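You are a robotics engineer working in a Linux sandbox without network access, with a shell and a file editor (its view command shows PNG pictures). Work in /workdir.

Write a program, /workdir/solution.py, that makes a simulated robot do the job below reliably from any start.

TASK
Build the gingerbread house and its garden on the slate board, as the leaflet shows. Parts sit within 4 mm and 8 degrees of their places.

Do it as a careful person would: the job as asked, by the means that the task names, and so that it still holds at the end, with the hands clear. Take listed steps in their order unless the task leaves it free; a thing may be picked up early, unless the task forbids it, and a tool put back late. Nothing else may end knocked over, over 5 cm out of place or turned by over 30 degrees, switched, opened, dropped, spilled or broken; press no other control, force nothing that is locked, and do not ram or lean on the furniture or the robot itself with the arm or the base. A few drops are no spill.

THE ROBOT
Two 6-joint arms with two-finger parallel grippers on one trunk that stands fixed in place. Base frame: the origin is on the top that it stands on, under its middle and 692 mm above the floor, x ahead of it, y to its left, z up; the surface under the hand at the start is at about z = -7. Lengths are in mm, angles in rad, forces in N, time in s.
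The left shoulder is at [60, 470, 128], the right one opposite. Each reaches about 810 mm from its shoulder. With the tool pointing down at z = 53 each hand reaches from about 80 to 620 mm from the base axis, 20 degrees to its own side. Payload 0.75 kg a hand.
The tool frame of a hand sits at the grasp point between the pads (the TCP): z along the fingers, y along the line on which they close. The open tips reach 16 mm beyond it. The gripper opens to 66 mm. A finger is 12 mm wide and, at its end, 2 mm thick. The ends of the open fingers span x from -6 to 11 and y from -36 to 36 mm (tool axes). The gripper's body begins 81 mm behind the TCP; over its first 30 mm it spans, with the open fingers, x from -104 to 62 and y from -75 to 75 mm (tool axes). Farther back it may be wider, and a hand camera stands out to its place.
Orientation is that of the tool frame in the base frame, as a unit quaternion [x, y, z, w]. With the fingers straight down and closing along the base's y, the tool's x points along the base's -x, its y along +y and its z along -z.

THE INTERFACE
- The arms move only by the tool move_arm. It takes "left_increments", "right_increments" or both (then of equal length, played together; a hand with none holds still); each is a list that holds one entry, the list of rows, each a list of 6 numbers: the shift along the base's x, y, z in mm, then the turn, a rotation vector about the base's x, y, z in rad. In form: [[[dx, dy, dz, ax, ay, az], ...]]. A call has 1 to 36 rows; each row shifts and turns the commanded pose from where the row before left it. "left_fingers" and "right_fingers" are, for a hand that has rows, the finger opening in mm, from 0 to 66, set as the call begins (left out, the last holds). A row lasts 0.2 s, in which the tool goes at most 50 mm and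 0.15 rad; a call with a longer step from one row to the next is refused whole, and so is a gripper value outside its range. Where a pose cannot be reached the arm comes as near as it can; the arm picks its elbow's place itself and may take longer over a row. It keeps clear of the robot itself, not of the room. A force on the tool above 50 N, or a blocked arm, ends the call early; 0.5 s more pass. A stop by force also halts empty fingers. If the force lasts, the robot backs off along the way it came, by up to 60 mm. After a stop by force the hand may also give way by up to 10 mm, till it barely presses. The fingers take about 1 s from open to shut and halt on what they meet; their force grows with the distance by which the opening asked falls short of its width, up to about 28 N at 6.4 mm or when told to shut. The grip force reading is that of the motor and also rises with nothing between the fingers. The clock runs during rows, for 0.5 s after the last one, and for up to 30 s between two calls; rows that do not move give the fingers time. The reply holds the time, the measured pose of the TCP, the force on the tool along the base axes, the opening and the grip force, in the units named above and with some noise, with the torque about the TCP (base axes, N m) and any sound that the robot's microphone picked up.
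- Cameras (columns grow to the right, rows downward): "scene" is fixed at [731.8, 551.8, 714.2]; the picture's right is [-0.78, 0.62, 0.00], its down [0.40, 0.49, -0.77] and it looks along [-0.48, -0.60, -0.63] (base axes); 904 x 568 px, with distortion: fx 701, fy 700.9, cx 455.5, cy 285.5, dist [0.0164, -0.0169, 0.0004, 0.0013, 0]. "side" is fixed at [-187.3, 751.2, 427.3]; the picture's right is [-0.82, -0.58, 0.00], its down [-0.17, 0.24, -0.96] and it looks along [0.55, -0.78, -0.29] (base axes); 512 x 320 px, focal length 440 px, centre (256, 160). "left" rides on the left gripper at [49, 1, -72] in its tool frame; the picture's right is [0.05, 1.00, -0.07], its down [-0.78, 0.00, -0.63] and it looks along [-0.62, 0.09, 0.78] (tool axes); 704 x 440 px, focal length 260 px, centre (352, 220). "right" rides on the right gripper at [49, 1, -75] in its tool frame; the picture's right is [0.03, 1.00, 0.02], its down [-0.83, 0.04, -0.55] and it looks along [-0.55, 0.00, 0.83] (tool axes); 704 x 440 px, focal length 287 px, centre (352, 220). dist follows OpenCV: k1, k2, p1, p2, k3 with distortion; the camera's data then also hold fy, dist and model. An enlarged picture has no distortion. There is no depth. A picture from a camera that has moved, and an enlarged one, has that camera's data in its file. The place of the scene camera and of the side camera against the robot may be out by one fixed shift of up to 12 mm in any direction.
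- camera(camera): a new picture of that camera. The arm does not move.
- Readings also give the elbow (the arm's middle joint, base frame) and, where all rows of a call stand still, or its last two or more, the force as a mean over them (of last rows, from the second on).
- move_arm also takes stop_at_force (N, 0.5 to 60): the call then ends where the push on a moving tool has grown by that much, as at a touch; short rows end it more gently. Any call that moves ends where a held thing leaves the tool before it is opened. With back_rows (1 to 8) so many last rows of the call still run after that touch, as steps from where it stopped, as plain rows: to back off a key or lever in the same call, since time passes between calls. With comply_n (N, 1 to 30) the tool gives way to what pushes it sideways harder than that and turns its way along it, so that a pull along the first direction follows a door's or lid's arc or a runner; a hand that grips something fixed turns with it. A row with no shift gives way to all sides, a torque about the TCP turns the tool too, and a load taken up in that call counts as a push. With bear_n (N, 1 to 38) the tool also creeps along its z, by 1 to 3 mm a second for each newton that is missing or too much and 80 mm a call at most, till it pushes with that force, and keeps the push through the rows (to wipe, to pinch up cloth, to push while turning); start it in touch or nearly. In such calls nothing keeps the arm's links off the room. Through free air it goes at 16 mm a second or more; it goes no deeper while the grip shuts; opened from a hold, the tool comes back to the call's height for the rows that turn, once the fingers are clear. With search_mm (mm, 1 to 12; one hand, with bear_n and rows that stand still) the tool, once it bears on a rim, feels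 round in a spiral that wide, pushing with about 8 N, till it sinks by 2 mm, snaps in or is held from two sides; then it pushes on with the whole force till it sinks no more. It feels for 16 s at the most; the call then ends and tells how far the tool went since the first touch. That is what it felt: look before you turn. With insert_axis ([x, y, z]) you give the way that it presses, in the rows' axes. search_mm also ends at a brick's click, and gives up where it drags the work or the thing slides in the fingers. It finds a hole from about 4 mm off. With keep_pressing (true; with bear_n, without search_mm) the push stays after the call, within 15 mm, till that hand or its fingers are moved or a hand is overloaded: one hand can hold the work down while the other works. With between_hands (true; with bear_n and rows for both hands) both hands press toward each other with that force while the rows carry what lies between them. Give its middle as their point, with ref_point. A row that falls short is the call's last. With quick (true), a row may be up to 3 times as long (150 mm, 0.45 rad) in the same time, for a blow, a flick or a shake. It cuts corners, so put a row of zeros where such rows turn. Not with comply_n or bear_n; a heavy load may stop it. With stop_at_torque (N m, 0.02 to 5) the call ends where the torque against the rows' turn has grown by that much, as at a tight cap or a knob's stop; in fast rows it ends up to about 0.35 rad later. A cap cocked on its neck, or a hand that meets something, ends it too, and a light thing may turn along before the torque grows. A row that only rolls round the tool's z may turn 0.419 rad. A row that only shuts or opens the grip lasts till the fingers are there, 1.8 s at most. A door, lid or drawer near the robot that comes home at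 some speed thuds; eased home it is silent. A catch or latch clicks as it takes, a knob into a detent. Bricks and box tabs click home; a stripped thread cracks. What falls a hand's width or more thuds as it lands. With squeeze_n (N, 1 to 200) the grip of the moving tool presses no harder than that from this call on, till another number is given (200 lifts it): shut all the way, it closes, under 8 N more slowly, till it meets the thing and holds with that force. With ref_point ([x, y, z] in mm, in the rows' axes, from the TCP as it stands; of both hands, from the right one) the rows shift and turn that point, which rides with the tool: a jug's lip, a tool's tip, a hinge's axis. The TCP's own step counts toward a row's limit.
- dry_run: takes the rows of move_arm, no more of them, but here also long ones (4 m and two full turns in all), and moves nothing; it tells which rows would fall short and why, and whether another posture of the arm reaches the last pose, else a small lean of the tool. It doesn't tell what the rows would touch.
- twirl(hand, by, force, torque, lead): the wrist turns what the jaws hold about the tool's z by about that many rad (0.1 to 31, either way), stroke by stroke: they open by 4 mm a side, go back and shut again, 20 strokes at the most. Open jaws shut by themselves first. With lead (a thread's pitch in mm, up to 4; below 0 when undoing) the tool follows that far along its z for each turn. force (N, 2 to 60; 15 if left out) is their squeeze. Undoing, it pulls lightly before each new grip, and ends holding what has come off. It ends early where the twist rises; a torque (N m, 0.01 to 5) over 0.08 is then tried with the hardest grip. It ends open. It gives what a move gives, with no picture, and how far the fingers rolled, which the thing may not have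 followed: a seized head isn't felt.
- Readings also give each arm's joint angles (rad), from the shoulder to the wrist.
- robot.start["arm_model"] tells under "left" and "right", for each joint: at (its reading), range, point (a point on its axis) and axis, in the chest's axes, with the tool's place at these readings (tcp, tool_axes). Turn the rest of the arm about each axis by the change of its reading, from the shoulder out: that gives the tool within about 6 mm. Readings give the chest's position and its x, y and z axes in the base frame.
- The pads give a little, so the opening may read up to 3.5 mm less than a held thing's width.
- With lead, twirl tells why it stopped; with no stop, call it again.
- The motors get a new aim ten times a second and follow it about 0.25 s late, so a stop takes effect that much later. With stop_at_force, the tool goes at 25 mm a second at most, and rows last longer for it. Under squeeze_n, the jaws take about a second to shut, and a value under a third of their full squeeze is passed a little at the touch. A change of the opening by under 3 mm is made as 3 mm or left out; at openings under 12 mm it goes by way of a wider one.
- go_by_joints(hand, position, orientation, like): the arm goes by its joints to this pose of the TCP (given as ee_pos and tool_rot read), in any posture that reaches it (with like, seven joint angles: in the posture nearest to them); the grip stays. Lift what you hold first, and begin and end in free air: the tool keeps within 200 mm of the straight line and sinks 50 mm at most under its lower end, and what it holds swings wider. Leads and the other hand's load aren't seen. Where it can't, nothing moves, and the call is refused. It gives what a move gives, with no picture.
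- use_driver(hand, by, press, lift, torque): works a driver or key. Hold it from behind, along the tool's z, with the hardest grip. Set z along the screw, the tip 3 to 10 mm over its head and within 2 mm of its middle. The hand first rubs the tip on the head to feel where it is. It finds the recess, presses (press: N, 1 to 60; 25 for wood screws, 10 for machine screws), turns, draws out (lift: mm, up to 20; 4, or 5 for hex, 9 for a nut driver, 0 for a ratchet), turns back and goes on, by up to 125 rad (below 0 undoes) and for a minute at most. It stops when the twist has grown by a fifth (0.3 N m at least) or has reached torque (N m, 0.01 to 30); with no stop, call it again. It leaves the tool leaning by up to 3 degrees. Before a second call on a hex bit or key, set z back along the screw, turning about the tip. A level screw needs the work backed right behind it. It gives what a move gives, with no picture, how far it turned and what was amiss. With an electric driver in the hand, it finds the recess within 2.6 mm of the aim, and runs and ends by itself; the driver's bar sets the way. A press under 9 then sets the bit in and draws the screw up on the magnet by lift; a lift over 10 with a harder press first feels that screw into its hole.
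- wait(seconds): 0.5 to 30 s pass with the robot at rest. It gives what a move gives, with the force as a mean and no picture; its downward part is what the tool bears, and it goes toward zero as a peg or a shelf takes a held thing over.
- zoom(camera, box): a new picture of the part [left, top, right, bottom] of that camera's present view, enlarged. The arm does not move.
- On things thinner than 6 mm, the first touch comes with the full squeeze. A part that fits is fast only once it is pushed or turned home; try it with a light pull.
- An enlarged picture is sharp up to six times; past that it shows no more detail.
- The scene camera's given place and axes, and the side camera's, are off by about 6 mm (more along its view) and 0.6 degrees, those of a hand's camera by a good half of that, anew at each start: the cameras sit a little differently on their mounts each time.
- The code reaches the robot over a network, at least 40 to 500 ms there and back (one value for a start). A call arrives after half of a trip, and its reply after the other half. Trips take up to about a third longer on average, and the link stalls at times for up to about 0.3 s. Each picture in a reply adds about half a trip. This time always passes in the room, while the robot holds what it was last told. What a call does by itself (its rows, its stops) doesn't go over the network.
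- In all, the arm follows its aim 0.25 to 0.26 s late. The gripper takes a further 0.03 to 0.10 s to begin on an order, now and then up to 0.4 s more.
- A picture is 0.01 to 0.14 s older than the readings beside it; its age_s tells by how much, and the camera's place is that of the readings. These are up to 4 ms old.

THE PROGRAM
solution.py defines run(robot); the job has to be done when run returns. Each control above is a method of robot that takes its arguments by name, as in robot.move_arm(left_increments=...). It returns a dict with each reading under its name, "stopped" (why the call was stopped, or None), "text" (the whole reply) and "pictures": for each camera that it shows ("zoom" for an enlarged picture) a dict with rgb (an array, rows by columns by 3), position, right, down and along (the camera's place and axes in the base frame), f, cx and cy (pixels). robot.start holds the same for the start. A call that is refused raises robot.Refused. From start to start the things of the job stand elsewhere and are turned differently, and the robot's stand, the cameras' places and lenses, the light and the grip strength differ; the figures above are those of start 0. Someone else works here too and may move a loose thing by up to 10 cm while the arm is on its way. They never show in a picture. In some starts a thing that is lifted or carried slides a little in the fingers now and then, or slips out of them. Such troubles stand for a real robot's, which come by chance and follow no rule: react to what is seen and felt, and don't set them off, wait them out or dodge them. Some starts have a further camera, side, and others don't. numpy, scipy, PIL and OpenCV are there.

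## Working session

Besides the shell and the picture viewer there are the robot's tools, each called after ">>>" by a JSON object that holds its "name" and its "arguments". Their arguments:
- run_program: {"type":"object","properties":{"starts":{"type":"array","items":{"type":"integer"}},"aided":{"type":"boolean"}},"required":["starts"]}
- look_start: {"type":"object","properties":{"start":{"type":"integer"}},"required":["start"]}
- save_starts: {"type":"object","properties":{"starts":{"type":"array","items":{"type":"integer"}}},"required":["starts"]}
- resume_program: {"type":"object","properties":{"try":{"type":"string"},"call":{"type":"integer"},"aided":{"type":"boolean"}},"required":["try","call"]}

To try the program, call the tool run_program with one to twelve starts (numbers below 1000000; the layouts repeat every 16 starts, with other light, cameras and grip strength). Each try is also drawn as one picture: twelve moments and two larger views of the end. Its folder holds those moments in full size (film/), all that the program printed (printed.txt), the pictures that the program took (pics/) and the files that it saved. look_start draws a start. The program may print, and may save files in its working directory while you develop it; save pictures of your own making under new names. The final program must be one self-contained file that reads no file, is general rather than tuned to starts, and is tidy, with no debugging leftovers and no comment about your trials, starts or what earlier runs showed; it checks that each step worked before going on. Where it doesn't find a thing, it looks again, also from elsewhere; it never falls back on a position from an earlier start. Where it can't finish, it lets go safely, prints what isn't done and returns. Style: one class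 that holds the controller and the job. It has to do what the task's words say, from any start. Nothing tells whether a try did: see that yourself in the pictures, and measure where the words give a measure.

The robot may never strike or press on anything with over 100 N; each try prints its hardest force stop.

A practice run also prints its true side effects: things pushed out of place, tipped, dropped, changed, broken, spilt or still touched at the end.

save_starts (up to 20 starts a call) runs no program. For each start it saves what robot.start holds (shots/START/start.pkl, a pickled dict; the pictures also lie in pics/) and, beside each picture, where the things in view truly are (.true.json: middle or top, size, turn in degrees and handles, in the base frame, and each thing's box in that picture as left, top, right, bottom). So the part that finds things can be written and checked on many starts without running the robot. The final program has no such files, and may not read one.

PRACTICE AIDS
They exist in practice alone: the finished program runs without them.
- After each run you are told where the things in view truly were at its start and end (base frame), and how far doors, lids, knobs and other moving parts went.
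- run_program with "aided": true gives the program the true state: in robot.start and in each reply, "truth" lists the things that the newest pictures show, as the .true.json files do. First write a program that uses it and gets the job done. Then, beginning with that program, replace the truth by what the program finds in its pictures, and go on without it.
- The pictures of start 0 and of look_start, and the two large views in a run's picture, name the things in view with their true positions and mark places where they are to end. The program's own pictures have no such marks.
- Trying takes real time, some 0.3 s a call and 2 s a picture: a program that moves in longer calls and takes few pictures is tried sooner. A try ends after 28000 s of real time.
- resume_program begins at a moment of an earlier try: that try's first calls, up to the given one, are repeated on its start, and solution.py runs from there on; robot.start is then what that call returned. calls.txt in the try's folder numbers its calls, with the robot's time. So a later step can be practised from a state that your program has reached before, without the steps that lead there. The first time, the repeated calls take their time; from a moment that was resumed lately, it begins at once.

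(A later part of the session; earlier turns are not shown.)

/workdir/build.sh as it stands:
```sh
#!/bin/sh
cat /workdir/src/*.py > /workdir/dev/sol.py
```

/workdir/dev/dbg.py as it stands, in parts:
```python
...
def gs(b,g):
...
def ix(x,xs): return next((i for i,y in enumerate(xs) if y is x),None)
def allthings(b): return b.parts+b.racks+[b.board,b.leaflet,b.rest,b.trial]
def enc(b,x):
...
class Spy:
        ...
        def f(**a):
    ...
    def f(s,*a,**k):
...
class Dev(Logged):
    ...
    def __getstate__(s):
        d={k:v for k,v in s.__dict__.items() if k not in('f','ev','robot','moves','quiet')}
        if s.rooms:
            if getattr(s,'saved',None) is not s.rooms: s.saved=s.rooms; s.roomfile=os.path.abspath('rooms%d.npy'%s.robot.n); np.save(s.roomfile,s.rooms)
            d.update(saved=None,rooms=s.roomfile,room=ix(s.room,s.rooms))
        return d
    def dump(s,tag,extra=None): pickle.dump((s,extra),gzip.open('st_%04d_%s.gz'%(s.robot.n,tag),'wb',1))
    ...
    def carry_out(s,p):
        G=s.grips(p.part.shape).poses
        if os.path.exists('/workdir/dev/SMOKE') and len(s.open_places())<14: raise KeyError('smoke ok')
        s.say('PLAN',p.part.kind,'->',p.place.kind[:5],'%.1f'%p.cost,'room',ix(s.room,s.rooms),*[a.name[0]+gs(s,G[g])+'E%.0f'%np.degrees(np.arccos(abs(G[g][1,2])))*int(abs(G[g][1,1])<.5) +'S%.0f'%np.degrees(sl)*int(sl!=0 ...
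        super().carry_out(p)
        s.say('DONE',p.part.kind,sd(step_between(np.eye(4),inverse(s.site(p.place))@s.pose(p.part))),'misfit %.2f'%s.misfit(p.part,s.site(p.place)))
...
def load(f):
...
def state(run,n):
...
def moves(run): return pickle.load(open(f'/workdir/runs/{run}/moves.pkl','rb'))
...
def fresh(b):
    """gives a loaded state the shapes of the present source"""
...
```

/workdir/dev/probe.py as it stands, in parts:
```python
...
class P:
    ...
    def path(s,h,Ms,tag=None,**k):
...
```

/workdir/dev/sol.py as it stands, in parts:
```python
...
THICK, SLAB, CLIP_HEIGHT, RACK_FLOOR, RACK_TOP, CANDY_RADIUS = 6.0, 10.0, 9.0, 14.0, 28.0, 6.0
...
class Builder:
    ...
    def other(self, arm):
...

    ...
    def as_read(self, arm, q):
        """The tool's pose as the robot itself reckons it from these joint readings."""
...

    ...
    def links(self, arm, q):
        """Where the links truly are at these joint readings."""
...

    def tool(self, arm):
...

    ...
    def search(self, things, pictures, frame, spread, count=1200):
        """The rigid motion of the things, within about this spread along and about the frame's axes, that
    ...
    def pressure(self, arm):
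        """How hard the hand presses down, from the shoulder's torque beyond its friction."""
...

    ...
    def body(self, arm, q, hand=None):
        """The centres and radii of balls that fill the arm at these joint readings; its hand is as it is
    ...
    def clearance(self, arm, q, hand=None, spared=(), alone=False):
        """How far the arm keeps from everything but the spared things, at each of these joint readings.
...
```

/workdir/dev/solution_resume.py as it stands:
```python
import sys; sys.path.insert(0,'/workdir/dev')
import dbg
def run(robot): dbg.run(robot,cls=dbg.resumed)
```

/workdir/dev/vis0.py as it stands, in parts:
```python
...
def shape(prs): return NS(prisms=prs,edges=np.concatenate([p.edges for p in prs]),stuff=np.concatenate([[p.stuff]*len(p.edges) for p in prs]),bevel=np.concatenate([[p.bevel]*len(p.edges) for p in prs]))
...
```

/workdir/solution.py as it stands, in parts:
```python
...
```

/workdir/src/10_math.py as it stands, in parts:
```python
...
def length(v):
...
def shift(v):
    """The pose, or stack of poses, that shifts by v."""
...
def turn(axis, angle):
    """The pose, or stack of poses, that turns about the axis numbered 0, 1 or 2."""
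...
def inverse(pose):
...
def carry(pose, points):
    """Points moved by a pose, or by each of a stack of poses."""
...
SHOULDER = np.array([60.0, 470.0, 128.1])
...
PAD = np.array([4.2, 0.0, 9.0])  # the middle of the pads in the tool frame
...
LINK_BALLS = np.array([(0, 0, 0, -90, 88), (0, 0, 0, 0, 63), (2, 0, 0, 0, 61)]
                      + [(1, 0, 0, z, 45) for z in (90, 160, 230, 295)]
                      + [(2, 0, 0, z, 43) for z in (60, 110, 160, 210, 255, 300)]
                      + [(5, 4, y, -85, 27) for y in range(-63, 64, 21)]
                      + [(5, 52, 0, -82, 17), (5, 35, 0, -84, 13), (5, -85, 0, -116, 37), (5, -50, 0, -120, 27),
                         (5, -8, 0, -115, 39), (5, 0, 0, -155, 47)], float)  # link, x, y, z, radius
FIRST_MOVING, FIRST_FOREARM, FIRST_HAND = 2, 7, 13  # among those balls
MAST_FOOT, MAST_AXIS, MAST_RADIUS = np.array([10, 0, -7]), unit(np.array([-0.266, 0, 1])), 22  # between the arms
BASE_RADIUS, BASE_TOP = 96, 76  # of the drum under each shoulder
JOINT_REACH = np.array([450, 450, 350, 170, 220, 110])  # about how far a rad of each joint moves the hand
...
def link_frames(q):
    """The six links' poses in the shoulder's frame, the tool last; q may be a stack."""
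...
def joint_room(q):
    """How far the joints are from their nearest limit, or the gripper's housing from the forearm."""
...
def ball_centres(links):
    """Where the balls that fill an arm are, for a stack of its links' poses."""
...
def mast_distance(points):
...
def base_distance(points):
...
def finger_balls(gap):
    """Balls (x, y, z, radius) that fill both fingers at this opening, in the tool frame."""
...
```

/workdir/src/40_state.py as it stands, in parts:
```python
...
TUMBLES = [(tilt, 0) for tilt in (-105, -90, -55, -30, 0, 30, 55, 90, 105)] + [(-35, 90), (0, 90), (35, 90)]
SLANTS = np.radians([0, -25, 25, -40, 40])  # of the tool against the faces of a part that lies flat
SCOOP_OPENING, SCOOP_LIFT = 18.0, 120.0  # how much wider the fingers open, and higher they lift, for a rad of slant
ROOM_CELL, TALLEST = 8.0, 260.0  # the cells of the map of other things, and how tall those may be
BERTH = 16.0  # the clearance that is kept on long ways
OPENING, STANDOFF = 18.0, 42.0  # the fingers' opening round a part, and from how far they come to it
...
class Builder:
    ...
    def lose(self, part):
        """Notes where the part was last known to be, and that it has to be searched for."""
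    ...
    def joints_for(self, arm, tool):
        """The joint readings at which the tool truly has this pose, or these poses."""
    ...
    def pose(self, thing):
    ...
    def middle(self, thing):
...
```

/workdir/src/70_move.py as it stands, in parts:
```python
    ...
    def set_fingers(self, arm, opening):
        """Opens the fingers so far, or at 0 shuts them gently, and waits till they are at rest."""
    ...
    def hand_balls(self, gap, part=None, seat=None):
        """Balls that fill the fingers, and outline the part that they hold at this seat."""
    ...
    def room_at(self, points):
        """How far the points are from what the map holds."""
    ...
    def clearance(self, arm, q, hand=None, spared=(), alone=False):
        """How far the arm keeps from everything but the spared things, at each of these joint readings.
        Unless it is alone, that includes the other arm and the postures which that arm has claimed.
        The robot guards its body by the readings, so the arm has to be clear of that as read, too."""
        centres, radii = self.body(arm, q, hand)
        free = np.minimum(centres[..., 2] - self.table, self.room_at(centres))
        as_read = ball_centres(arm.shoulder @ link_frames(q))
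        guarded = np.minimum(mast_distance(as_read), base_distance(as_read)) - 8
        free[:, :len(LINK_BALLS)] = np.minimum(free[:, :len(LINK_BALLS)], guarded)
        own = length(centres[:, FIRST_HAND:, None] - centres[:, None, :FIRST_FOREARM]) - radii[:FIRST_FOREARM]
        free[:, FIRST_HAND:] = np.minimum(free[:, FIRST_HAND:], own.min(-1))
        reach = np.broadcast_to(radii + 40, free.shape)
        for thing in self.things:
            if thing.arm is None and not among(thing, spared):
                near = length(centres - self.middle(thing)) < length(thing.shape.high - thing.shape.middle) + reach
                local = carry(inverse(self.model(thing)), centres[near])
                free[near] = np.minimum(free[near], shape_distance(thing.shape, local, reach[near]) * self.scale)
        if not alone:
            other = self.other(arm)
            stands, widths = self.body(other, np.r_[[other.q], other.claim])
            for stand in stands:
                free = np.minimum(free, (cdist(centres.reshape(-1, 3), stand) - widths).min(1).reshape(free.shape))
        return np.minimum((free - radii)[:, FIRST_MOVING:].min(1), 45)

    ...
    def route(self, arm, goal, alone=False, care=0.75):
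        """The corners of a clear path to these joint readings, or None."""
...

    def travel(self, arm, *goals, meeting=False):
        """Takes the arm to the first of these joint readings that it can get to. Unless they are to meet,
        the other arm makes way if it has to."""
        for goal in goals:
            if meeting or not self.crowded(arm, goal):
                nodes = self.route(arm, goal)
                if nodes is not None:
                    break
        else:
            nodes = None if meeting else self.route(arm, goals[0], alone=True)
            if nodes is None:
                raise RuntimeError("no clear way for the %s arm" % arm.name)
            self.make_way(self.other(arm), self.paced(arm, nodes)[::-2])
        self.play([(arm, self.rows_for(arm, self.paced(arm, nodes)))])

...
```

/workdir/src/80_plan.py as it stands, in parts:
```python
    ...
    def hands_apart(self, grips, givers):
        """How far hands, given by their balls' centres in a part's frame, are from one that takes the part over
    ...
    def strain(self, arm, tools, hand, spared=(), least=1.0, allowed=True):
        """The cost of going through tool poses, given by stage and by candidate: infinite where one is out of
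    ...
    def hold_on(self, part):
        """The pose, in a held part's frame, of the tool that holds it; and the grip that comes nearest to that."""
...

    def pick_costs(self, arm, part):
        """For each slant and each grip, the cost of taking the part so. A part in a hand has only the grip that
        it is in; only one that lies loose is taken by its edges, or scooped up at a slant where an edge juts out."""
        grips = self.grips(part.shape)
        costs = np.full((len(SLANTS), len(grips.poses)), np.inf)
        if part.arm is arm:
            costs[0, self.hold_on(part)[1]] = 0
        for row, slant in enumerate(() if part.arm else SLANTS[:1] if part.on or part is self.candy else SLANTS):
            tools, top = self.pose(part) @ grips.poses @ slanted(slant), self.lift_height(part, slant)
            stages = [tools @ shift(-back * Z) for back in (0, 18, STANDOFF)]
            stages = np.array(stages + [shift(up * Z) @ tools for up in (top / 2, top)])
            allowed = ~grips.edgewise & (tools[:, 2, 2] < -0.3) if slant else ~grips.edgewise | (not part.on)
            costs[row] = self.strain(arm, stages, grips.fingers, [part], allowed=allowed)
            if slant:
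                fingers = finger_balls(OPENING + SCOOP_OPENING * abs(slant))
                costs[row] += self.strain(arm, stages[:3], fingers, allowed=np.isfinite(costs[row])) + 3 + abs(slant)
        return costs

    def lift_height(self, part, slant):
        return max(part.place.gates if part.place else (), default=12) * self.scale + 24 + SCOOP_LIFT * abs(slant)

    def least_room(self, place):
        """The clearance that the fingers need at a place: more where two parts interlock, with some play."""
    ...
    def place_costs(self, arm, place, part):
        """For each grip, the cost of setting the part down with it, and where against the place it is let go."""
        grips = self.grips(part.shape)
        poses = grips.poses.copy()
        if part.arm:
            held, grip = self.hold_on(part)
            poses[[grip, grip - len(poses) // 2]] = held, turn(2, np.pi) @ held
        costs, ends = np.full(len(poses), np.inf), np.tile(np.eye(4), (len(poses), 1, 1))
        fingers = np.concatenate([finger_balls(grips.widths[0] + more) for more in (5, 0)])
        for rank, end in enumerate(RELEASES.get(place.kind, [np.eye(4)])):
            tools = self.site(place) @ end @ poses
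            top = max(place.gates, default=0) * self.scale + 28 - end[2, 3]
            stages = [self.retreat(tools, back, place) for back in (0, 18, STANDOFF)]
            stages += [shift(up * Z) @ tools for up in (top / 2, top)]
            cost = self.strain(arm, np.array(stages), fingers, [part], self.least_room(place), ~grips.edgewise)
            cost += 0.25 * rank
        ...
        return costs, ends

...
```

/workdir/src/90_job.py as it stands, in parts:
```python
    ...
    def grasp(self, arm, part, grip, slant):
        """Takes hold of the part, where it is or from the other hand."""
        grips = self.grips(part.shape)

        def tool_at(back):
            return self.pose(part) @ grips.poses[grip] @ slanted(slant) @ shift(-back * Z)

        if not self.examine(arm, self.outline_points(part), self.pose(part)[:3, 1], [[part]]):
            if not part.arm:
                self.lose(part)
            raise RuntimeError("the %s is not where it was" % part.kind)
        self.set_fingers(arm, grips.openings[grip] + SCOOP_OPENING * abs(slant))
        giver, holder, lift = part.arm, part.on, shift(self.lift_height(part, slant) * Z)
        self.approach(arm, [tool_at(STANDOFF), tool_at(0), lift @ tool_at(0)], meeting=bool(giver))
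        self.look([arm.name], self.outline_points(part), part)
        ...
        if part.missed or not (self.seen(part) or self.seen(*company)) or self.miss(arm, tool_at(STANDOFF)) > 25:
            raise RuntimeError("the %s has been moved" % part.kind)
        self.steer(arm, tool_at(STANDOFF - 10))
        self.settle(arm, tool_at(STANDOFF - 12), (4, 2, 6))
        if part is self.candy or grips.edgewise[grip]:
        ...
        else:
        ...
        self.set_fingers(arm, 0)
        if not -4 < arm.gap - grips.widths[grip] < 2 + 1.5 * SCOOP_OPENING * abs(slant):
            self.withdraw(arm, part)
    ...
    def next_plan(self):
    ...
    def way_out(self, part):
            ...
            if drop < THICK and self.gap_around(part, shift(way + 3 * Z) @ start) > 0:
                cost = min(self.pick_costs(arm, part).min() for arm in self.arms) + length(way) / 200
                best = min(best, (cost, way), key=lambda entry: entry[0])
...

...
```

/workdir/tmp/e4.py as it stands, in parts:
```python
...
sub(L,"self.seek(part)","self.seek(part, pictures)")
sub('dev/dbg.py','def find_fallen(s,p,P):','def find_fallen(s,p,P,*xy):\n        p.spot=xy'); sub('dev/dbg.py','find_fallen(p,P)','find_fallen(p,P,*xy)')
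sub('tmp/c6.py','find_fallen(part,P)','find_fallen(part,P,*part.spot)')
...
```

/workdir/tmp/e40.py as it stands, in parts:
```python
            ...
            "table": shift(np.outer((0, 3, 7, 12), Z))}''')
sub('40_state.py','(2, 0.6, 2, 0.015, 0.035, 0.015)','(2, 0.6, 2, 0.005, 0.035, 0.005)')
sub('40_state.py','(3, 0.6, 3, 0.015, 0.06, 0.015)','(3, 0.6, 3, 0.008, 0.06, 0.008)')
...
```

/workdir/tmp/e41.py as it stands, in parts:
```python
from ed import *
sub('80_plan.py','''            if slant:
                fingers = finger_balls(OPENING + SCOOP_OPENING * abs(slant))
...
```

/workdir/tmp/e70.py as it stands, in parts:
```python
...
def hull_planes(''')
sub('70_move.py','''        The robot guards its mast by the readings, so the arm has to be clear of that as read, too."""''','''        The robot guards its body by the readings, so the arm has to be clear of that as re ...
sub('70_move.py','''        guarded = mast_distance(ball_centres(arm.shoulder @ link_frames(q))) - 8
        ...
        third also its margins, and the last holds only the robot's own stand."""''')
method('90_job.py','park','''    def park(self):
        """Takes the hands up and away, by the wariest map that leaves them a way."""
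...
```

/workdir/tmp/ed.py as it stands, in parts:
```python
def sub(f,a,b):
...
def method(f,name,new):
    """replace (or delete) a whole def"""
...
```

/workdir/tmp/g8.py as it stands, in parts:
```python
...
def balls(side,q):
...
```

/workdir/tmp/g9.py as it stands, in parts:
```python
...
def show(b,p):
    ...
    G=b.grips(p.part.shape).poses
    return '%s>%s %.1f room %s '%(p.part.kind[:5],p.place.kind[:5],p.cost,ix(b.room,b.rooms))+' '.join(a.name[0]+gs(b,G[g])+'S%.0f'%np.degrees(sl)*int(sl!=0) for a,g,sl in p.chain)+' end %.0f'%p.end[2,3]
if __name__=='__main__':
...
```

```bash
cd /workdir && cat > tmp/h3.py <<'E'
import sys,re,collections; sys.path[:0]=['/workdir/dev','/workdir/tmp']
from dbg import *
np.set_printoptions(precision=0,suppress=True,linewidth=200)
D=pickle.load(open('runs/043_start175/guard.pkl','rb')); S=shift(SHOULDER*(1,-1,1))
C=collections.Counter(); B=[]; OK=[]
for gap,way,t in D:
    m=re.search(r'\(row (\d+): (.*?); short by ([\d.]+) mm and ([\d.]+)',t)
    C[(m[2],int(m[1])>12) if m else 'ok']+=1
    if not m: OK.append((gap,way[-1])); continue
    k=int(m[1])-1
    if k<13 or 'meet' not in m[2]: continue
    P=S@link_frames(way[[k-1,k]])[:,5]; step=length(P[1,:3,3]-P[0,:3,3])
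    B.append((gap,way[k]+(way[k-1]-way[k])*float(m[3])/step,m[2]))
print(C)
pickle.dump((B,OK),open('tmp/guard.pkl','wb'))
rows=[]
for gap,q,why in B:
    F=S@link_frames(q[None]); fb=finger_balls(gap); c=np.r_[ball_centres(F)[0],carry(F[0,5],fb[:,:3])]; r=np.r_[LINK_BALLS[:,4],fb[:,3]]
    d=(base_distance(c)-8-r)[FIRST_HAND:]; own=cdist(c[FIRST_HAND:],c[:FIRST_FOREARM])-r[:FIRST_FOREARM]-r[FIRST_HAND:,None]
    i=FIRST_HAND+(d.argmin() if d.min()<own.min() else own.min(1).argmin())
    rows.append((min(d.min(),own.min()),d.min(),own.min(),gap,i,why[-12:],c[i]-(60,-470,0),np.degrees(q)))
rows.sort(key=lambda r:-r[0])
print(np.percentile([r[0] for r in rows],[0,5,25,50,75,90,95,100]))
for r in rows[:40]+rows[-12:]: print('%.0f %.0f %.0f'%r[:3],*r[3:])
E
python3 tmp/h3.py
```

```text
Counter({("the arm would meet the robot's body", True): 671, 'ok': 28, ("the arm would meet the robot's body", False): 1})
[-40. -18.  -7.  -0.   6.  10.  13.  18.]
18 18 37 24 63 robot's body [103. -82.  64.] [ -5.  17. 142. -34.  86. -52.]
17 17 37 66 13 robot's body [ 82. 102. 114.] [ 21. -10. 152.  34.  53.  80.]
17 17 36 66 13 robot's body [ 92.  97. 112.] [ 24.  -2. 147.  29.  60.  74.]
16 16 32 24 27 robot's body [101.  67.  38.] [  37.   -0.  139.   -0.   78. -117.]
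16 16 28 24 51 robot's body [106.  65.  79.] [  64.  -12.  145.  -17.   80. -135.]
16 16 33 24 27 robot's body [110. -50.  54.] [  1.  20. 131. -15.  95. -77.]
16 16 33 24 30 robot's body [95. 75. 22.] [ 64.  29. 129. -15.  91.  77.]
16 16 32 24 26 robot's body [108. -55.  23.] [ -8.   3. 141. -13.  75. 130.]
15 15 32 24 30 robot's body [ 99. -68.  49.] [-25.  32. 124. -10. 107. 148.]
15 15 33 24 26 robot's body [106.  57.  62.] [ 50.  11. 133. -15.  94. 160.]
15 15 34 66 30 robot's body [113. -41.  66.] [-17.   7. 131.  -5.  87.  97.]
15 15 32 24 27 robot's body [90. 79. 22.] [  51.   32.  125.   -2.   97. -163.]
15 15 32 24 26 robot's body [113. -42.  58.] [ -8.  19. 129. -10.  98. 151.]
15 46 15 66 53 robot's body [ 57.  36. 175.] [ -13.   -2.  142.   28.  116. -131.]
15 15 35 24 42 robot's body [103. -65.  72.] [  6.  34. 132. -27. 108. 137.]
14 14 30 66 30 robot's body [104.  59.  46.] [ -2.  30. 129.  26. 100.  -6.]
14 14 36 24 30 robot's body [102. -62.  77.] [-16.  27. 126. -14. 109. 137.]
14 14 36 24 62 robot's body [-51. 117.  77.] [ 79.  14. 143.  32.  86.  70.]
14 15 14 66 33 robot's body [ 46. -47. 174.] [-16.  16. 140. -16. 119. -62.]
14 14 31 24 26 robot's body [113. -37.  57.] [   9.   25.  130.  -18.  103. -151.]
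14 14 31 24 30 robot's body [78. 90. 57.] [ 62.  24. 127.  -6.  99.  40.]
14 14 23 66 31 robot's body [109.  47.  69.] [ 62.   9. 137. -21. 105. 101.]
14 14 37 66 59 robot's body [104. -65.  89.] [ -8.  33. 133. -32. 114.  -8.]
13 13 32 24 27 robot's body [101.  62.   2.] [  49.    5.  143.   -8.   68. -131.]
13 13 34 66 39 robot's body [111.  46.  77.] [   9.   -9.  138.   12.   79. -117.]
13 13 33 66 26 robot's body [82. 86. 71.] [ 72.  20. 130. -23. 101. 163.]
13 13 33 24 26 robot's body [76. 90. 70.] [ 43.  23. 126.   6. 103.  60.]
13 13 35 66 26 robot's body [115. -29.  77.] [   8.    8.  133.  -17.  106. -122.]
13 13 31 24 58 robot's body [110.  61.  15.] [  59.   22.  141.  -28.   81. -145.]
13 13 20 66 31 robot's body [ 64. -68.  98.] [ -31.    8.  133.   -1.   98. -112.]
13 13 29 24 27 robot's body [112.  38.  27.] [  35.   10.  136.   -8.   81. -106.]
13 13 29 66 27 robot's body [110.  41.  53.] [  19.   33.  123.    5.  100. -118.]
13 13 31 24 31 robot's body [84. 82. 60.] [  11.   22.  132.   22.  101. -160.]
13 13 36 66 26 robot's body [ 99. -63.  81.] [-28.  14. 128. -11. 100. 151.]
13 13 29 24 26 robot's body [113. -33.  31.] [-11.  20. 130.  -6.  91. 152.]
12 12 33 66 53 robot's body [85. 85. 84.] [ 71. -21. 146. -26.  85.  34.]
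12 12 20 24 13 robot's body [117. -82.  22.] [ -20.   14.  149.  -47.   73. -150.]
12 12 30 66 65 robot's body [112.  59.  64.] [ 57.  25. 138. -36.  90.  -5.]
12 12 32 66 26 robot's body [69. 95. -6.] [ 23.  21. 137.  16.  70.  93.]
12 12 21 66 39 robot's body [-65.  98.  83.] [ 97. -25. 146.  23.  87. 147.]
-24 44 -24 24 13 robot's body [ 42.   8. 178.] [ 37. -26. 155. -39. 108. 157.]
-25 24 -25 24 30 robot's body [ 39.   7. 128.] [-13. -19. 144.   5. 103.  52.]
-26 -26 -3 66 22 robot's body [72. 89. -3.] [ 47.  34. 145. -43.  74. -75.]
-27 20 -27 24 13 robot's body [ 54.  12. 158.] [-22. -30. 156.  38.  86.  33.]
-27 14 -27 24 22 robot's body [ 24.  69. 135.] [ 52. -15. 157.  48.  67. 125.]
-27 48 -27 66 22 robot's body [ 42.  -8. 187.] [ -21.  -33.  155.  -44.  106. -108.]
-28 -28 -3 24 22 robot's body [-48. 103.  -8.] [ 87.  34. 150.  78.  74.  63.]
-28 16 -28 24 22 robot's body [ 70.  10. 141.] [  4.  -1. 155.  47.  92. 112.]
-28 21 -28 24 36 robot's body [ 22.  29. 124.] [ 56. -32. 146.  -2.  99.  74.]
-31 -31 -7 24 22 robot's body [ 19. 108.  -5.] [ 88.  27. 151. -59.  68. -62.]
-38 36 -38 24 27 robot's body [ 11.  23. 136.] [  81.  -34.  145.    1.  106. -144.]
-40 29 -40 24 31 robot's body [ 24.  -4. 133.] [-34. -31. 146.   3. 104. -63.]
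```

```bash
cd /workdir && sed -i 's/BASE_RADIUS, BASE_TOP = 96, 76/BASE_RADIUS, BASE_TOP = 112, 78/' src/10_math.py && ./build.sh && python3 tmp/h3.py | head -36; python3 - <<'E'
import sys; sys.path[:0]=['/workdir/dev','/workdir/tmp']
from dbg import *
B,OK=pickle.load(open('/workdir/tmp/guard.pkl','rb')); S=shift(SHOULDER*(1,-1,1)); R={}
for gap,q,why in B:
    F=S@link_frames(q[None]); fb=finger_balls(gap); c=np.r_[ball_centres(F)[0],carry(F[0,5],fb[:,:3])]; r=np.r_[LINK_BALLS[:,4],fb[:,3]]
    d=(base_distance(c)-8-r)[FIRST_HAND:]; own=cdist(c[FIRST_HAND:],c[1:FIRST_FOREARM])-r[1:FIRST_FOREARM]-r[FIRST_HAND:,None]
    i=FIRST_HAND+(d.argmin() if d.min()<own.min() else own.min(1).argmin())
    R.setdefault(('base' if d.min()<own.min() else 'own%d'%(1+own.min(0).argmin()),'rail' if i<20 else i if i<26 else 'tip' if i<50 else 'finger'),[]).append(min(d.min(),own.min()))
for k in sorted(R,key=str): print(k,len(R[k]),np.percentile(R[k],[0,25,50,75,100]).round())
E
```

```text
Counter({("the arm would meet the robot's body", True): 671, 'ok': 28, ("the arm would meet the robot's body", False): 1})
[-45. -22. -16. -11.  -6.  -2.  -0.  15.]
15 37 15 66 53 robot's body [ 57.  36. 175.] [ -13.   -2.  142.   28.  116. -131.]
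12 47 12 24 64 robot's body [ 56.  -2. 192.] [ 56. -26. 148. -27. 112.  90.]
10 20 10 66 31 robot's body [ 52.  26. 174.] [-22.  -5. 140.  16. 113. -87.]
8 74 8 24 26 robot's body [ 13.  52. 177.] [ 12. -24. 141.  17. 116.  63.]
8 52 8 24 22 robot's body [ 93. -30. 175.] [ -1. -34. 151.  29. 112.  71.]
8 10 8 24 31 robot's body [ 27.  62. 155.] [  32.   15.  139.   16.  119. -112.]
8 36 8 66 50 robot's body [-40.  51. 167.] [ 84.  -9. 142.  26. 113.  33.]
7 49 7 24 31 robot's body [ 51.  23. 172.] [ -17.   -4.  139.   16.  119. -115.]
7 73 7 66 64 robot's body [ 64.  12. 175.] [ 52. -21. 146. -34. 118. 166.]
6 27 6 24 26 robot's body [ 51. -43. 151.] [  12.   -6.  142.  -17.  118. -113.]
5 68 5 66 27 robot's body [ 29. -38. 178.] [  5. -21. 140. -22. 116. -33.]
5 66 5 66 42 robot's body [ -5.  60. 165.] [ 44. -15. 141.  25. 116.  -7.]
5 23 5 66 67 robot's body [ -0.  74. 155.] [ 47.  -8. 150.  38. 118. 147.]
4 37 4 24 33 robot's body [-11.  62. 157.] [ 50.  -8. 141.  18. 118. 143.]
4 15 4 24 56 robot's body [ 61. -36. 146.] [ 11.  -0. 145. -23. 110. 121.]
4 52 4 24 31 robot's body [ 47.  30. 168.] [ 81. -10. 140. -18. 119.  31.]
4 4 6 24 22 robot's body [119. 108.  80.] [ 36.   6. 143. -21. 111. -43.]
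3 3 14 66 66 robot's body [ 97. -86.  93.] [-16.  16. 140. -16. 119. -62.]
3 44 3 66 27 robot's body [ -6. -50. 173.] [-25. -31. 142. -15. 109. -85.]
3 31 3 66 27 robot's body [ 24. -60. 149.] [-26.   5. 140. -22. 113. -28.]
3 40 3 66 68 robot's body [ 57. -32. 169.] [  7. -16. 148. -36. 108. 131.]
3 38 3 24 31 robot's body [ 20. -58. 155.] [-23.  -9. 141. -16. 119.  84.]
2 2 37 66 66 robot's body [ 85. 103.  71.] [ 21. -10. 152.  34.  53.  80.]
2 2 37 24 63 robot's body [103. -82.  64.] [ -5.  17. 142. -34.  86. -52.]
2 6 2 24 56 robot's body [ 61.  36. 123.] [ 54. -19. 145. -15.  97. 127.]
2 11 2 24 22 robot's body [-41.  93. 134.] [ 77.  22. 157.  86. 119.  97.]
1 18 1 24 55 robot's body [ 58.  39. 137.] [ 77.  -9. 146. -21. 104. -46.]
1 34 1 66 57 robot's body [ 29.  28. 209.] [ -13.  -10.  146.   22.  120. -105.]
1 1 36 66 66 robot's body [90. 97. 68.] [ 24.  -2. 147.  29.  60.  74.]
0 0 6 66 22 robot's body [ 54. 105. 123.] [ 44. -16. 153.  45. 118.  37.]
-0 22 -0 66 26 robot's body [ 53. -33. 113.] [ -14.  -10.  140.  -11.  112. -123.]
-0 -0 32 24 27 robot's body [101.  67.  38.] [  37.   -0.  139.   -0.   78. -117.]
-0 0 -0 66 29 robot's body [71. 18. 89.] [  -1.  -30.  147.   11.   83. -126.]
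-0 -0 33 24 27 robot's body [110. -50.  54.] [  1.  20. 131. -15.  95. -77.]
('base', 'finger') 126 [-19. -13.  -9.  -6.   3.]
('base', 'rail') 104 [-30. -18. -14. -11.  -1.]
('base', 'tip') 127 [-11. -10.  -6.  -4.   2.]
('base', np.int64(20)) 35 [-22. -16. -14. -10.  -6.]
('base', np.int64(22)) 124 [-45. -19. -15. -12.   4.]
('own1', 'finger') 31 [-18. -13.  -5.   2.  15.]
('own1', 'rail') 23 [-27. -19. -13.  -9.  -2.]
('own1', 'tip') 57 [-40. -16.  -9.  -2.  10.]
('own1', np.int64(20)) 2 [-18. -18. -17. -17. -17.]
('own1', np.int64(22)) 38 [-28. -19. -15.  -9.   8.]
('own3', 'finger') 1 [1. 1. 1. 1. 1.]
('own3', 'rail') 1 [-7. -7. -7. -7. -7.]
('own3', np.int64(22)) 2 [-11. -10.  -9.  -8.  -7.]
```

```bash
cd /workdir && python3 - <<'E'
import sys; sys.path[:0]=['/workdir/dev','/workdir/tmp']
from dbg import *
np.set_printoptions(precision=3,suppress=True,linewidth=200)
for m in moves('041_start177'):
    if 40<=m['n']<=48: print(m['n'],m['who'],m['arm'],m['rows'],'q',m['q'],'goal',m.get('goal'),'eff',m['effort'],'F',m['F'])
b=state('041_start177',46); L=b.arms[0]
print(b.clearance(L,L.q[None]),b.pressure(L),b.tool(L)[:3,3],b.tool(b.arms[1])[:3,3])
E
sed -n 738,745p runs/041_start177/calls.txt
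```

```text
40 travel left 17 q [-1.611 -0.007  2.384  2.51   0.935  1.351] goal [-1.611 -0.009  2.382  2.506  0.92   1.355] eff [-0.002  0.015  0.011  0.004 -0.006  0.002] F [0.1, -1.5, 4.0]
42 travel left 7 q [-1.752  0.019  2.077  1.724  0.866  2.506] goal [-1.752  0.016  2.076  1.723  0.866  2.506] eff [-0.003  0.018 -0.012 -0.004 -0.005 -0.004] F [2.4, 10.5, -0.8]
44 set_fingers left 1 q [-1.752  0.019  2.073  1.721  0.862  2.513] goal [-1.752  0.016  2.076  1.723  0.866  2.506] eff [-0.003  0.012 -0.009 -0.003 -0.005 -0.002] F [1.8, 7.1, -1.2]
46 travel left 53 q [-1.166  0.377  1.028 -0.222  1.525 -2.217] goal [-1.172  0.387  1.046 -0.222  1.509 -2.225] eff [-0.017  0.073  0.019  0.023  0.019 -0.007] F [-2.9, 16.7, 2.1]
47 set_fingers right 1 q [ 1.326 -0.105  1.979 -0.286  0.66   0.429] goal [ 1.336 -0.107  1.965 -0.313  0.679  0.453] eff [-0.     0.027  0.003  0.003  0.026 -0.006] F [-1.4, -6.8, -1.6]
48 steer left 1 q [-1.164  0.379  1.007 -0.222  1.555 -2.217] goal [-1.163  0.377  1.013 -0.222  1.543 -2.218] eff [-0.004 -0.02  -0.012  0.004  0.004  0.002] F [0.5, 0.7, -6.7]
[-19.467] 10.75428159147516 [218.132 -16.312 251.055] [199.628 -56.739 185.612]
738 819.1 s move_arm
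739 819.1 s zoom
740 820.5 s move_arm
741 828.6 s move_arm
742 832.6 s move_arm
743 833.6 s move_arm
744 834.4 s move_arm
745 835.4 s move_arm
```

```bash
cd /workdir && cat > tmp/e71.py <<'E'
from ed import *
method('10_math.py','slanted','')
sub('40_state.py','''SLANTS = np.radians([0, -25, 25, -40, 40])  # of the tool against the faces of a part that lies flat
SCOOP_OPENING, SCOOP_LIFT = 18.0, 120.0  # how much wider the fingers open, and higher they lift, for a rad of slant
''','''SLANTS = np.radians([0, -25, 25, -40, 40, -55, 55])  # of the fingers against a loose part that they can't meet squarely
''')
sub('80_plan.py','''    def pick_costs(''','''    def apart_from_holder(self, part):
        """For each grip, how far a hand that takes the part over with it is from the one that holds it."""
        grips, (held, grip) = self.grips(part.shape), self.hold_on(part)
        return self.hands_apart(grips, carry(held, grips.balls[[grip]]))[0]

    def slanted(self, part, grip, slant):
        """The tool's pose, or poses, for a grip that is taken at a slant. The closing fingers then tip a biscuit
        up, or swing the candy stick round."""
        hinge = shift(carry(grip, PAD)) @ turn(1, -np.pi / 2) if part is self.candy else grip @ shift(PAD)
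        return self.pose(part) @ hinge @ turn(0, slant) @ inverse(hinge) @ grip

    def opening(self, grips, grip, slant):
        return grips.openings[grip] + 3 * grips.widths[grip] * abs(slant)

    def pick_costs(''')
method('80_plan.py','pick_costs','''    def pick_costs(self, arm, part):
        """For each slant and each grip, the cost of taking the part so. A part in a hand has only the grip that
        it is in; only one that lies loose is taken by its edges, or at a slant."""
        grips = self.grips(part.shape)
        costs = np.full((len(SLANTS), len(grips.poses)), np.inf)
        if part.arm is arm:
            costs[0, self.hold_on(part)[1]] = 0
        for row, slant in enumerate(() if part.arm else SLANTS[:1] if part.on else SLANTS):
            tools, top = self.slanted(part, grips.poses, slant), self.lift_height(part, slant)
            stages = [tools @ shift(-back * Z) for back in (0, 18, STANDOFF)]
            stages = np.array(stages + [shift(up * Z) @ tools for up in (top / 2, top)])
            allowed = ~grips.edgewise & (tools[:, 2, 2] < -0.3) if slant else ~grips.edgewise | (not part.on)
            costs[row] = self.strain(arm, stages, grips.fingers, [part], allowed=allowed)
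            if slant:
                swung = carry(tools @ inverse(grips.poses), part.shape.rim[:, :3] * self.scale)
                costs[row] += self.strain(arm, stages[:3], finger_balls(self.opening(grips, 0, slant)),
                                          allowed=np.isfinite(costs[row]))
                costs[row] += 3 + abs(slant) + 2 * (self.room_at(swung).min(1) < CANDY_RADIUS)
        return costs
''')
method('80_plan.py','lift_height','''    def lift_height(self, part, slant):
        scooped = 0 if part is self.candy else 120 * abs(slant)
        return max(part.place.gates if part.place else (), default=12) * self.scale + 24 + scooped
''')
sub('80_plan.py','''            held, grip = self.hold_on(part)
            apart[grip] = self.hands_apart(grips, carry(held, grips.balls[[grip]]))
''','''            apart[self.hold_on(part)[1]] = self.apart_from_holder(part)
''')
sub('90_job.py','''        grips = self.grips(part.shape)

        def tool_at(back):
            return self.pose(part) @ grips.poses[grip] @ slanted(slant) @ shift(-back * Z)
''','''        grips, giver, holder = self.grips(part.shape), part.arm, part.on
        opening, lift = self.opening(grips, grip, slant), shift(self.lift_height(part, slant) * Z)

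        def tool_at(back):
            return self.slanted(part, grips.poses[grip], slant) @ shift(-back * Z)

        def expect_room():
            q = self.joints_for(arm, np.array([tool_at(STANDOFF), tool_at(0)]))
            room = self.clearance(arm, q, finger_balls(opening), [part], alone=True).min()
            if room < -1.5 or (giver and self.apart_from_holder(part)[grip] < 2):
                raise RuntimeError("the %s has shifted, and left no room for the grip" % part.kind)
''')
sub('90_job.py','''            if not part.arm:
                self.lose(part)''','''            if not giver:
                self.lose(part)''')
sub('90_job.py','''        self.set_fingers(arm, grips.openings[grip] + SCOOP_OPENING * abs(slant))
        giver, holder, lift = part.arm, part.on, shift(self.lift_height(part, slant) * Z)
''','''        expect_room()
        self.set_fingers(arm, opening)
''')
sub('90_job.py','''            raise RuntimeError("the %s has been moved" % part.kind)
''','''            raise RuntimeError("the %s has been moved" % part.kind)
        expect_room()
''')
sub('90_job.py','''< 2 + 1.5 * SCOOP_OPENING * abs(slant):''','''< 2 + 27 * abs(slant):''')
sub('70_move.py','''            nodes = None if meeting else self.route(arm, goals[0], alone=True)
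''','''            nodes = None if meeting else self.lone_route(arm, goals[0])
''')
sub('70_move.py','''    def travel(''','''    def lone_route(self, arm, goal):
        """A route that leaves the other arm out of account, if need be by a leaner map; or None."""
        for room in self.rooms[:-1]:
            self.room = np.maximum(self.room, room)
            nodes = self.route(arm, goal, alone=True)
            if nodes is not None:
                return nodes
        return None

    def travel(''')
sub('dev/dbg.py','''room=ix(s.room,s.rooms))''','''room=rix(s))''')
sub('dev/dbg.py',''''room',ix(s.room,s.rooms),''',''''room',rix(s),''')
sub('dev/dbg.py','''def allthings(''','''def rix(s): return next(i for i,r in enumerate(s.rooms) if r is s.room or np.array_equal(r,s.room))
def allthings(''')
E
cd tmp && python3 e71.py && cd .. && ./build.sh && sed -i 's/ix(b.room,b.rooms)/rix(b)/' tmp/g9.py && python3 - <<'E'
import sys; sys.path[:0]=['/workdir/dev','/workdir/tmp']
from g9 import *
for r,n in (('036_start175',202),('040_start175',49),('042_start181',29)):
    b=fresh(state(r,n)); t=time.time(); print(show(b,b.next_plan()),time.time()-t, b.middle(b.candy))
E
```

```text
candy>candy 7.8 room 2 r50,10/-10 l-15,10/-60f end 6 2.3741908073425293 [ 220. -542.   -5.]
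candy>candy 7.4 room 2 r15,10/0 l-30,10/-60f end 6 2.417870044708252 [ 239. -526.   -5.]
none 4.51840353012085 [  44. -329.    1.]
```

```bash
cd /workdir && cat > tmp/h4.py <<'E'
import sys; sys.path[:0]=['/workdir/dev','/workdir/tmp']
from g9 import *
b=fresh(state('042_start181',29)); b.room=b.rooms[1]; c=b.candy; G=b.grips(c.shape); arm=b.arms[1]
print('table',b.table,np.isfinite(b.pick_costs(arm,c)).sum(1))
R=[]
for sl in SLANTS:
    T=b.slanted(c,G.poses,sl); fb=finger_balls(b.opening(G,0,sl))
    for g,t in enumerate(T):
        q=b.joints_for(arm,np.array([t,t@shift(-STANDOFF*Z),shift(36*Z)@t])); jr=joint_room(q).min()
        if jr<-.05: continue
        cs,r=b.body(arm,q,fb); ar=ball_centres(arm.shoulder@link_frames(q))
        gd=(base_distance(ar)-8-LINK_BALLS[:,4])[:,2:]; ma=(mast_distance(ar)-8-LINK_BALLS[:,4])[:,2:]
        fg=(base_distance(carry(b.as_read(arm,q),fb[:,:3]))-8-fb[:,3]).min()
        R.append((b.clearance(arm,q,fb,[c],True).min(),np.degrees(sl),gs(b,G.poses[g]),'jr %.2f base %.0f(%d) fing %.0f mast %.0f map %.0f table %.1f withc %.1f'%(jr,gd.min(),gd.min(0).argmin()+2,fg,ma.min(),(b.room_at(cs)-r)[:,2:].min(),(cs[...,2]-b.table-r)[:,2:].min(),b.clearance(arm,q[:2],fb,[],True).min()),b.as_read(arm,q[0])[:3,3]-t[:3,3]))
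for r in sorted(R,key=lambda r:-r[0])[:25]: print('%.1f %.0f'%r[:2],*r[2:])
E
python3 tmp/h4.py
```

```text
table -5.066486357704371 [0 0 0 0 0 0 0]
0.9 -55 15,10/10 jr 0.19 base 2(20) fing -15 mast 165 map 6 table 0.9 withc 0.9 [11. -4.  0.]
0.9 -55 30,10/10 jr 0.21 base 2(20) fing -7 mast 164 map 7 table 0.9 withc 0.9 [11. -4.  0.]
0.9 -40 50,10/10 jr 0.23 base 7(20) fing -4 mast 188 map 7 table 0.9 withc 0.9 [12. -3.  0.]
0.9 -55 50,10/10 jr 0.24 base 5(20) fing 6 mast 164 map 9 table 0.9 withc 0.9 [11. -3.  0.]
0.4 55 -15,10/-20f jr 0.25 base 4(13) fing -15 mast 205 map 1 table 0.4 withc 0.4 [ 6. -8.  1.]
0.4 -55 0,10/20 jr 0.27 base 8(19) fing -11 mast 146 map 5 table 0.4 withc 0.4 [11. -4.  2.]
0.4 -40 15,10/20 jr 0.27 base 1(19) fing -11 mast 172 map 4 table 0.4 withc 0.4 [12. -2.  2.]
0.4 -55 15,10/20 jr 0.29 base 13(20) fing -4 mast 145 map 6 table 0.4 withc 0.4 [11. -3.  2.]
0.4 -40 30,10/20 jr 0.30 base 10(19) fing -4 mast 174 map 5 table 0.4 withc 0.4 [12. -2.  2.]
0.4 -55 30,10/20 jr 0.31 base 14(20) fing 4 mast 145 map 7 table 0.4 withc 0.4 [11. -3.  2.]
0.4 -25 50,10/20 jr 0.31 base 8(19) fing 2 mast 187 map 8 table 0.4 withc 0.4 [12. -0.  2.]
0.4 -40 50,10/20 jr 0.33 base 21(20) fing 8 mast 177 map 7 table 0.4 withc 0.4 [12. -1.  2.]
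0.4 -55 0,10/20f jr 0.15 base 7(13) fing -8 mast 189 map 5 table 0.4 withc 0.4 [11. -4.  2.]
0.4 -55 50,10/20 jr 0.34 base 19(20) fing 17 mast 147 map 8 table 0.4 withc 0.4 [12. -3.  1.]
0.3 -40 -15,10/50f jr 0.12 base 20(13) fing -6 mast 126 map 3 table 0.3 withc 0.3 [11.  1.  6.]
0.3 -25 0,10/50f jr 0.15 base 9(13) fing -1 mast 162 map 5 table 0.3 withc 0.3 [10.  3.  6.]
0.3 -55 -15,10/50f jr 0.06 base 38(13) fing -6 mast 92 map 4 table 0.3 withc -0.9 [11. -1.  5.]
0.3 -40 0,10/50f jr 0.10 base 29(13) fing -3 mast 128 map 4 table 0.3 withc 0.3 [11.  1.  6.]
0.3 40 0,10/-50 jr 0.01 base 10(19) fing -12 mast 190 map 2 table 0.3 withc 0.3 [ 5. -8.  3.]
0.3 -55 0,10/50f jr 0.04 base 46(13) fing -2 mast 91 map 5 table 0.3 withc -0.9 [11. -1.  5.]
0.3 55 0,10/-50 jr -0.03 base 32(19) fing -10 mast 172 map 3 table 0.3 withc -0.9 [ 7. -7.  4.]
0.3 40 15,10/-50 jr 0.03 base 4(19) fing -12 mast 183 map 3 table 0.3 withc 0.3 [ 5. -8.  3.]
0.3 55 15,10/-50 jr -0.01 base 27(19) fing -10 mast 167 map 4 table 0.3 withc -0.9 [ 7. -7.  4.]
0.2 55 -15,10/-30f jr 0.33 base 15(20) fing -10 mast 199 map 1 table 0.2 withc 0.2 [ 6. -8.  2.]
0.2 -40 0,10/30 jr 0.34 base 5(19) fing -7 mast 161 map 3 table 0.2 withc 0.2 [12. -1.  3.]
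```

```bash
cd /workdir && grep -n "self.body(\|ball_centres\|mast_distance\|base_distance" src/*.py dev/dbg.py dev/fake.py dev/off.py; cat > tmp/e72.py <<'E'
from ed import *
method('10_math.py','ball_centres','''def arm_balls(links, hand):
    """The centres and radii of balls that fill an arm, for a stack of its links' poses and its hand's own balls."""
    frames = links[:, LINK_BALLS[:, 0].astype(int)]
    centres = (frames[..., :3, :3] @ LINK_BALLS[:, 1:4, None])[..., 0] + frames[..., :3, 3]
    radii = np.r_[LINK_BALLS[:, 4], hand.reshape(-1, *hand.shape[-2:])[0, :, 3]]
    return np.concatenate([centres, carry(links[:, 5], hand[..., :3])], 1), radii
''')
method('70_move.py','body','''    def present_hand(self, arm):
        return self.hand_balls(arm.gap, arm.held, arm.held and inverse(self.tool(arm)) @ self.pose(arm.held))
''')
sub('70_move.py','''        """How far the arm keeps from everything but the spared things, at each of these joint readings.
        Unless it is alone, that includes the other arm and the postures which that arm has claimed.
        The robot guards its body by the readings, so the arm has to be clear of that as read, too."""
        centres, radii = self.body(arm, q, hand)
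        free = np.minimum(centres[..., 2] - self.table, self.room_at(centres))
        as_read = ball_centres(arm.shoulder @ link_frames(q))
        guarded = np.minimum(mast_distance(as_read), base_distance(as_read)) - 8
        free[:, :len(LINK_BALLS)] = np.minimum(free[:, :len(LINK_BALLS)], guarded)
''','''        """How far the arm keeps from everything but the spared things, at each of these joint readings; its hand
        is as it is now unless other balls are given for it. Unless it is alone, that includes the other arm and the
        postures which that arm has claimed. The robot guards its mast and bases by the readings, so these count too."""
        hand = self.present_hand(arm) if hand is None else hand
        centres, radii = arm_balls(self.links(arm, q), hand)
        as_read, _ = arm_balls(arm.shoulder @ link_frames(q), hand)
        guarded = np.minimum(mast_distance(as_read), base_distance(as_read)) - 8
        free = np.min([centres[..., 2] - self.table, self.room_at(centres), guarded], 0)
''')
sub('70_move.py','''self.body(other, np.r_[[other.q], other.claim])''','''arm_balls(self.links(other, np.r_[[other.q], other.claim]), self.present_hand(other))''')
sub('80_plan.py','''            stages = [tools @ shift(-back * Z) for back in (0, 18, STANDOFF)]
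            stages = np.array(stages + [shift(up * Z) @ tools for up in (top / 2, top)])
            allowed''','''            stages = [tools @ shift(-back * Z) for back in (1.5 * (part is self.candy), 18, STANDOFF)]
            stages = np.array(stages + [shift(up * Z) @ tools for up in (top / 2, top)])
            allowed''')
E
cd tmp && python3 e72.py && cd .. && ./build.sh && python3 - <<'E'
import sys; sys.path[:0]=['/workdir/dev','/workdir/tmp']
from g9 import *
for r,n in (('036_start175',202),('040_start175',49),('042_start181',29)):
    b=fresh(state(r,n)); t=time.time(); print(show(b,b.next_plan()),time.time()-t, b.middle(b.candy))
E
sed -i '3,6d' tmp/h2.py; python3 tmp/h2.py
```

```text
src/10_math.py:180:def ball_centres(links):
src/10_math.py:186:def mast_distance(points):
src/10_math.py:190:def base_distance(points):
src/60_find.py:350:        mast = mast_distance(ground[:, :, None] + np.outer(heights, Z)) < 0
src/70_move.py:123:        return np.concatenate([ball_centres(links), carry(links[:, 5], hand[..., :3])], 1), radii
src/70_move.py:135:        centres, radii = self.body(arm, q, hand)
src/70_move.py:137:        as_read = ball_centres(arm.shoulder @ link_frames(q))
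src/70_move.py:138:        guarded = np.minimum(mast_distance(as_read), base_distance(as_read)) - 8
src/70_move.py:150:            stands, widths = self.body(other, np.r_[[other.q], other.claim])
candy>candy 15.3 room 0 r0,10/0fS-25 l50,10/60 end 6 1.1519722938537598 [ 220. -542.   -5.]
candy>candy 15.0 room 0 r-15,10/0fS-25 l30,10/60 end 6 1.0425059795379639 [ 239. -526.   -5.]
candy>candy 5.9 room 0 r50,10/40 end 6 0.8299169540405273 [  44. -329.    1.]
-640 0/0 0/0 0/0 0/0 0/0 0/0 0/0 0/0 0/0 0/0
-580 0/0 0/0 0/0 0/0 0/0 2/2 3/3 3/3 3/3 3/3
-520 0/0 0/0 0/0 0/0 1/1 3/3 4/4 4/4 4/4 4/4
-460 0/0 0/0 0/0 0/0 1/1 3/3 4/4 4/4 4/4 4/4
-400 0/0 0/0 0/0 0/0 1/1 3/3 4/4 4/4 4/4 4/4
-340 1/1 0/1 0/1 1/1 3/3 4/4 4/4 4/4 4/4 4/4
-280 4/4 4/4 4/4 4/4 4/4 4/4 4/4 4/4 4/4 4/4
-220 4/4 4/4 4/4 4/4 4/4 4/4 4/4 4/4 4/4 4/4
-160 4/4 4/4 4/4 4/4 4/4 4/4 4/4 4/4 4/4 4/4
-100 2/2 3/3 4/4 2/2 2/2 1/1 1/1 1/1 4/4 4/4
-40 0/0 0/0 3/3 0/0 0/0 0/0 0/0 0/0 4/4 4/4
```

```bash
cd /workdir; cp dev/solution_resume.py solution.py; sed -i 's/most=7/most=9/' dev/dbg.py; mkdir -p runs/old && mv runs/040_start175/log.txt runs/040_start175/log_.txt; mv runs/042_start181/log.txt runs/042_start181/log_.txt; rmdir runs/old
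```

```text
(no output)
```

>>> {"name": "resume_program", "arguments": {"try": "036_start175", "call": 894, "aided": true}}

```text
start 175: the program ran to its end; ended at 1240 s after 75 calls; force stops 0; side effects: none; picture: runs/044_start175/film.png
truly, at the start (base frame, mm): slate board middle [318.0, 66.0, 0.0], turned -6.0 degrees; gingerbread side wall middle [403.0, 369.0, 46.0], turned 106.0 degrees; gingerbread side wall middle [445.0, 381.0, 46.0], turned 106.0 degrees; gingerbread gable middle [488.0, 393.0, 74.0], turned 106.0 degrees; gingerbread gable middle [530.0, 405.0, 74.0], turned 106.0 degrees; gingerbread lower tree half middle [379.0, -215.0, 48.0], turned -84.0 degrees; gingerbread lower tree half middle [339.0, -220.0, 48.0], turned -84.0 degrees; gingerbread upper tree half middle [298.0, -224.0, 48.0], turned -84.0 degrees; gingerbread upper tree half middle [257.0, -229.0, 48.0], turned -84.0 degrees; gingerbread fence middle [135.0, -243.0, 25.0], turned 96.0 degrees; gingerbread fence middle [176.0, -238.0, 25.0], turned 96.0 degrees; gingerbread toadstool middle [217.0, -233.0, 29.0], turned 97.0 degrees; gingerbread roof panel middle [318.0, 345.0, 50.0], turned 106.0 degrees; gingerbread roof panel middle [361.0, 357.0, 50.0], turned 106.0 degrees; candy stick middle [250.0, -454.0, -3.0], turned 31.0 degrees; narrow biscuit rack middle [257.0, -229.0, 5.0], turned -84.0 degrees
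truly, at the end (base frame, mm): slate board middle [318.0, 66.0, 0.0], turned -6.0 degrees; gingerbread side wall middle [371.0, 102.0, 42.0], turned -96.0 degrees; gingerbread side wall middle [273.0, 113.0, 42.0], turned 84.0 degrees; gingerbread gable middle [328.0, 160.0, 70.0], turned 174.0 degrees; gingerbread gable middle [317.0, 55.0, 70.0], turned 174.0 degrees; gingerbread lower tree half middle [201.0, 25.0, 44.0], turned 174.0 degrees; gingerbread lower tree half middle [425.0, 2.0, 44.0], turned 174.0 degrees; gingerbread upper tree half middle [425.0, 3.0, 44.0], turned -96.0 degrees; gingerbread upper tree half middle [201.0, 26.0, 44.0], turned -96.0 degrees; gingerbread fence middle [376.0, -50.0, 21.0], turned 174.0 degrees; gingerbread fence middle [238.0, -36.0, 21.0], turned 174.0 degrees; gingerbread toadstool middle [270.0, 8.0, 25.0], turned 174.0 degrees; gingerbread roof panel middle [288.0, 110.0, 109.0], turned -96.0 degrees; gingerbread roof panel middle [357.0, 103.0, 109.0], turned 84.0 degrees; candy stick middle [323.0, 107.0, 146.0], turned 84.0 degrees; stick rest middle [224.0, -368.0, 5.0], turned 92.0 degrees
75 All parts are in their places.
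real 106 cpu 20 open 0
```

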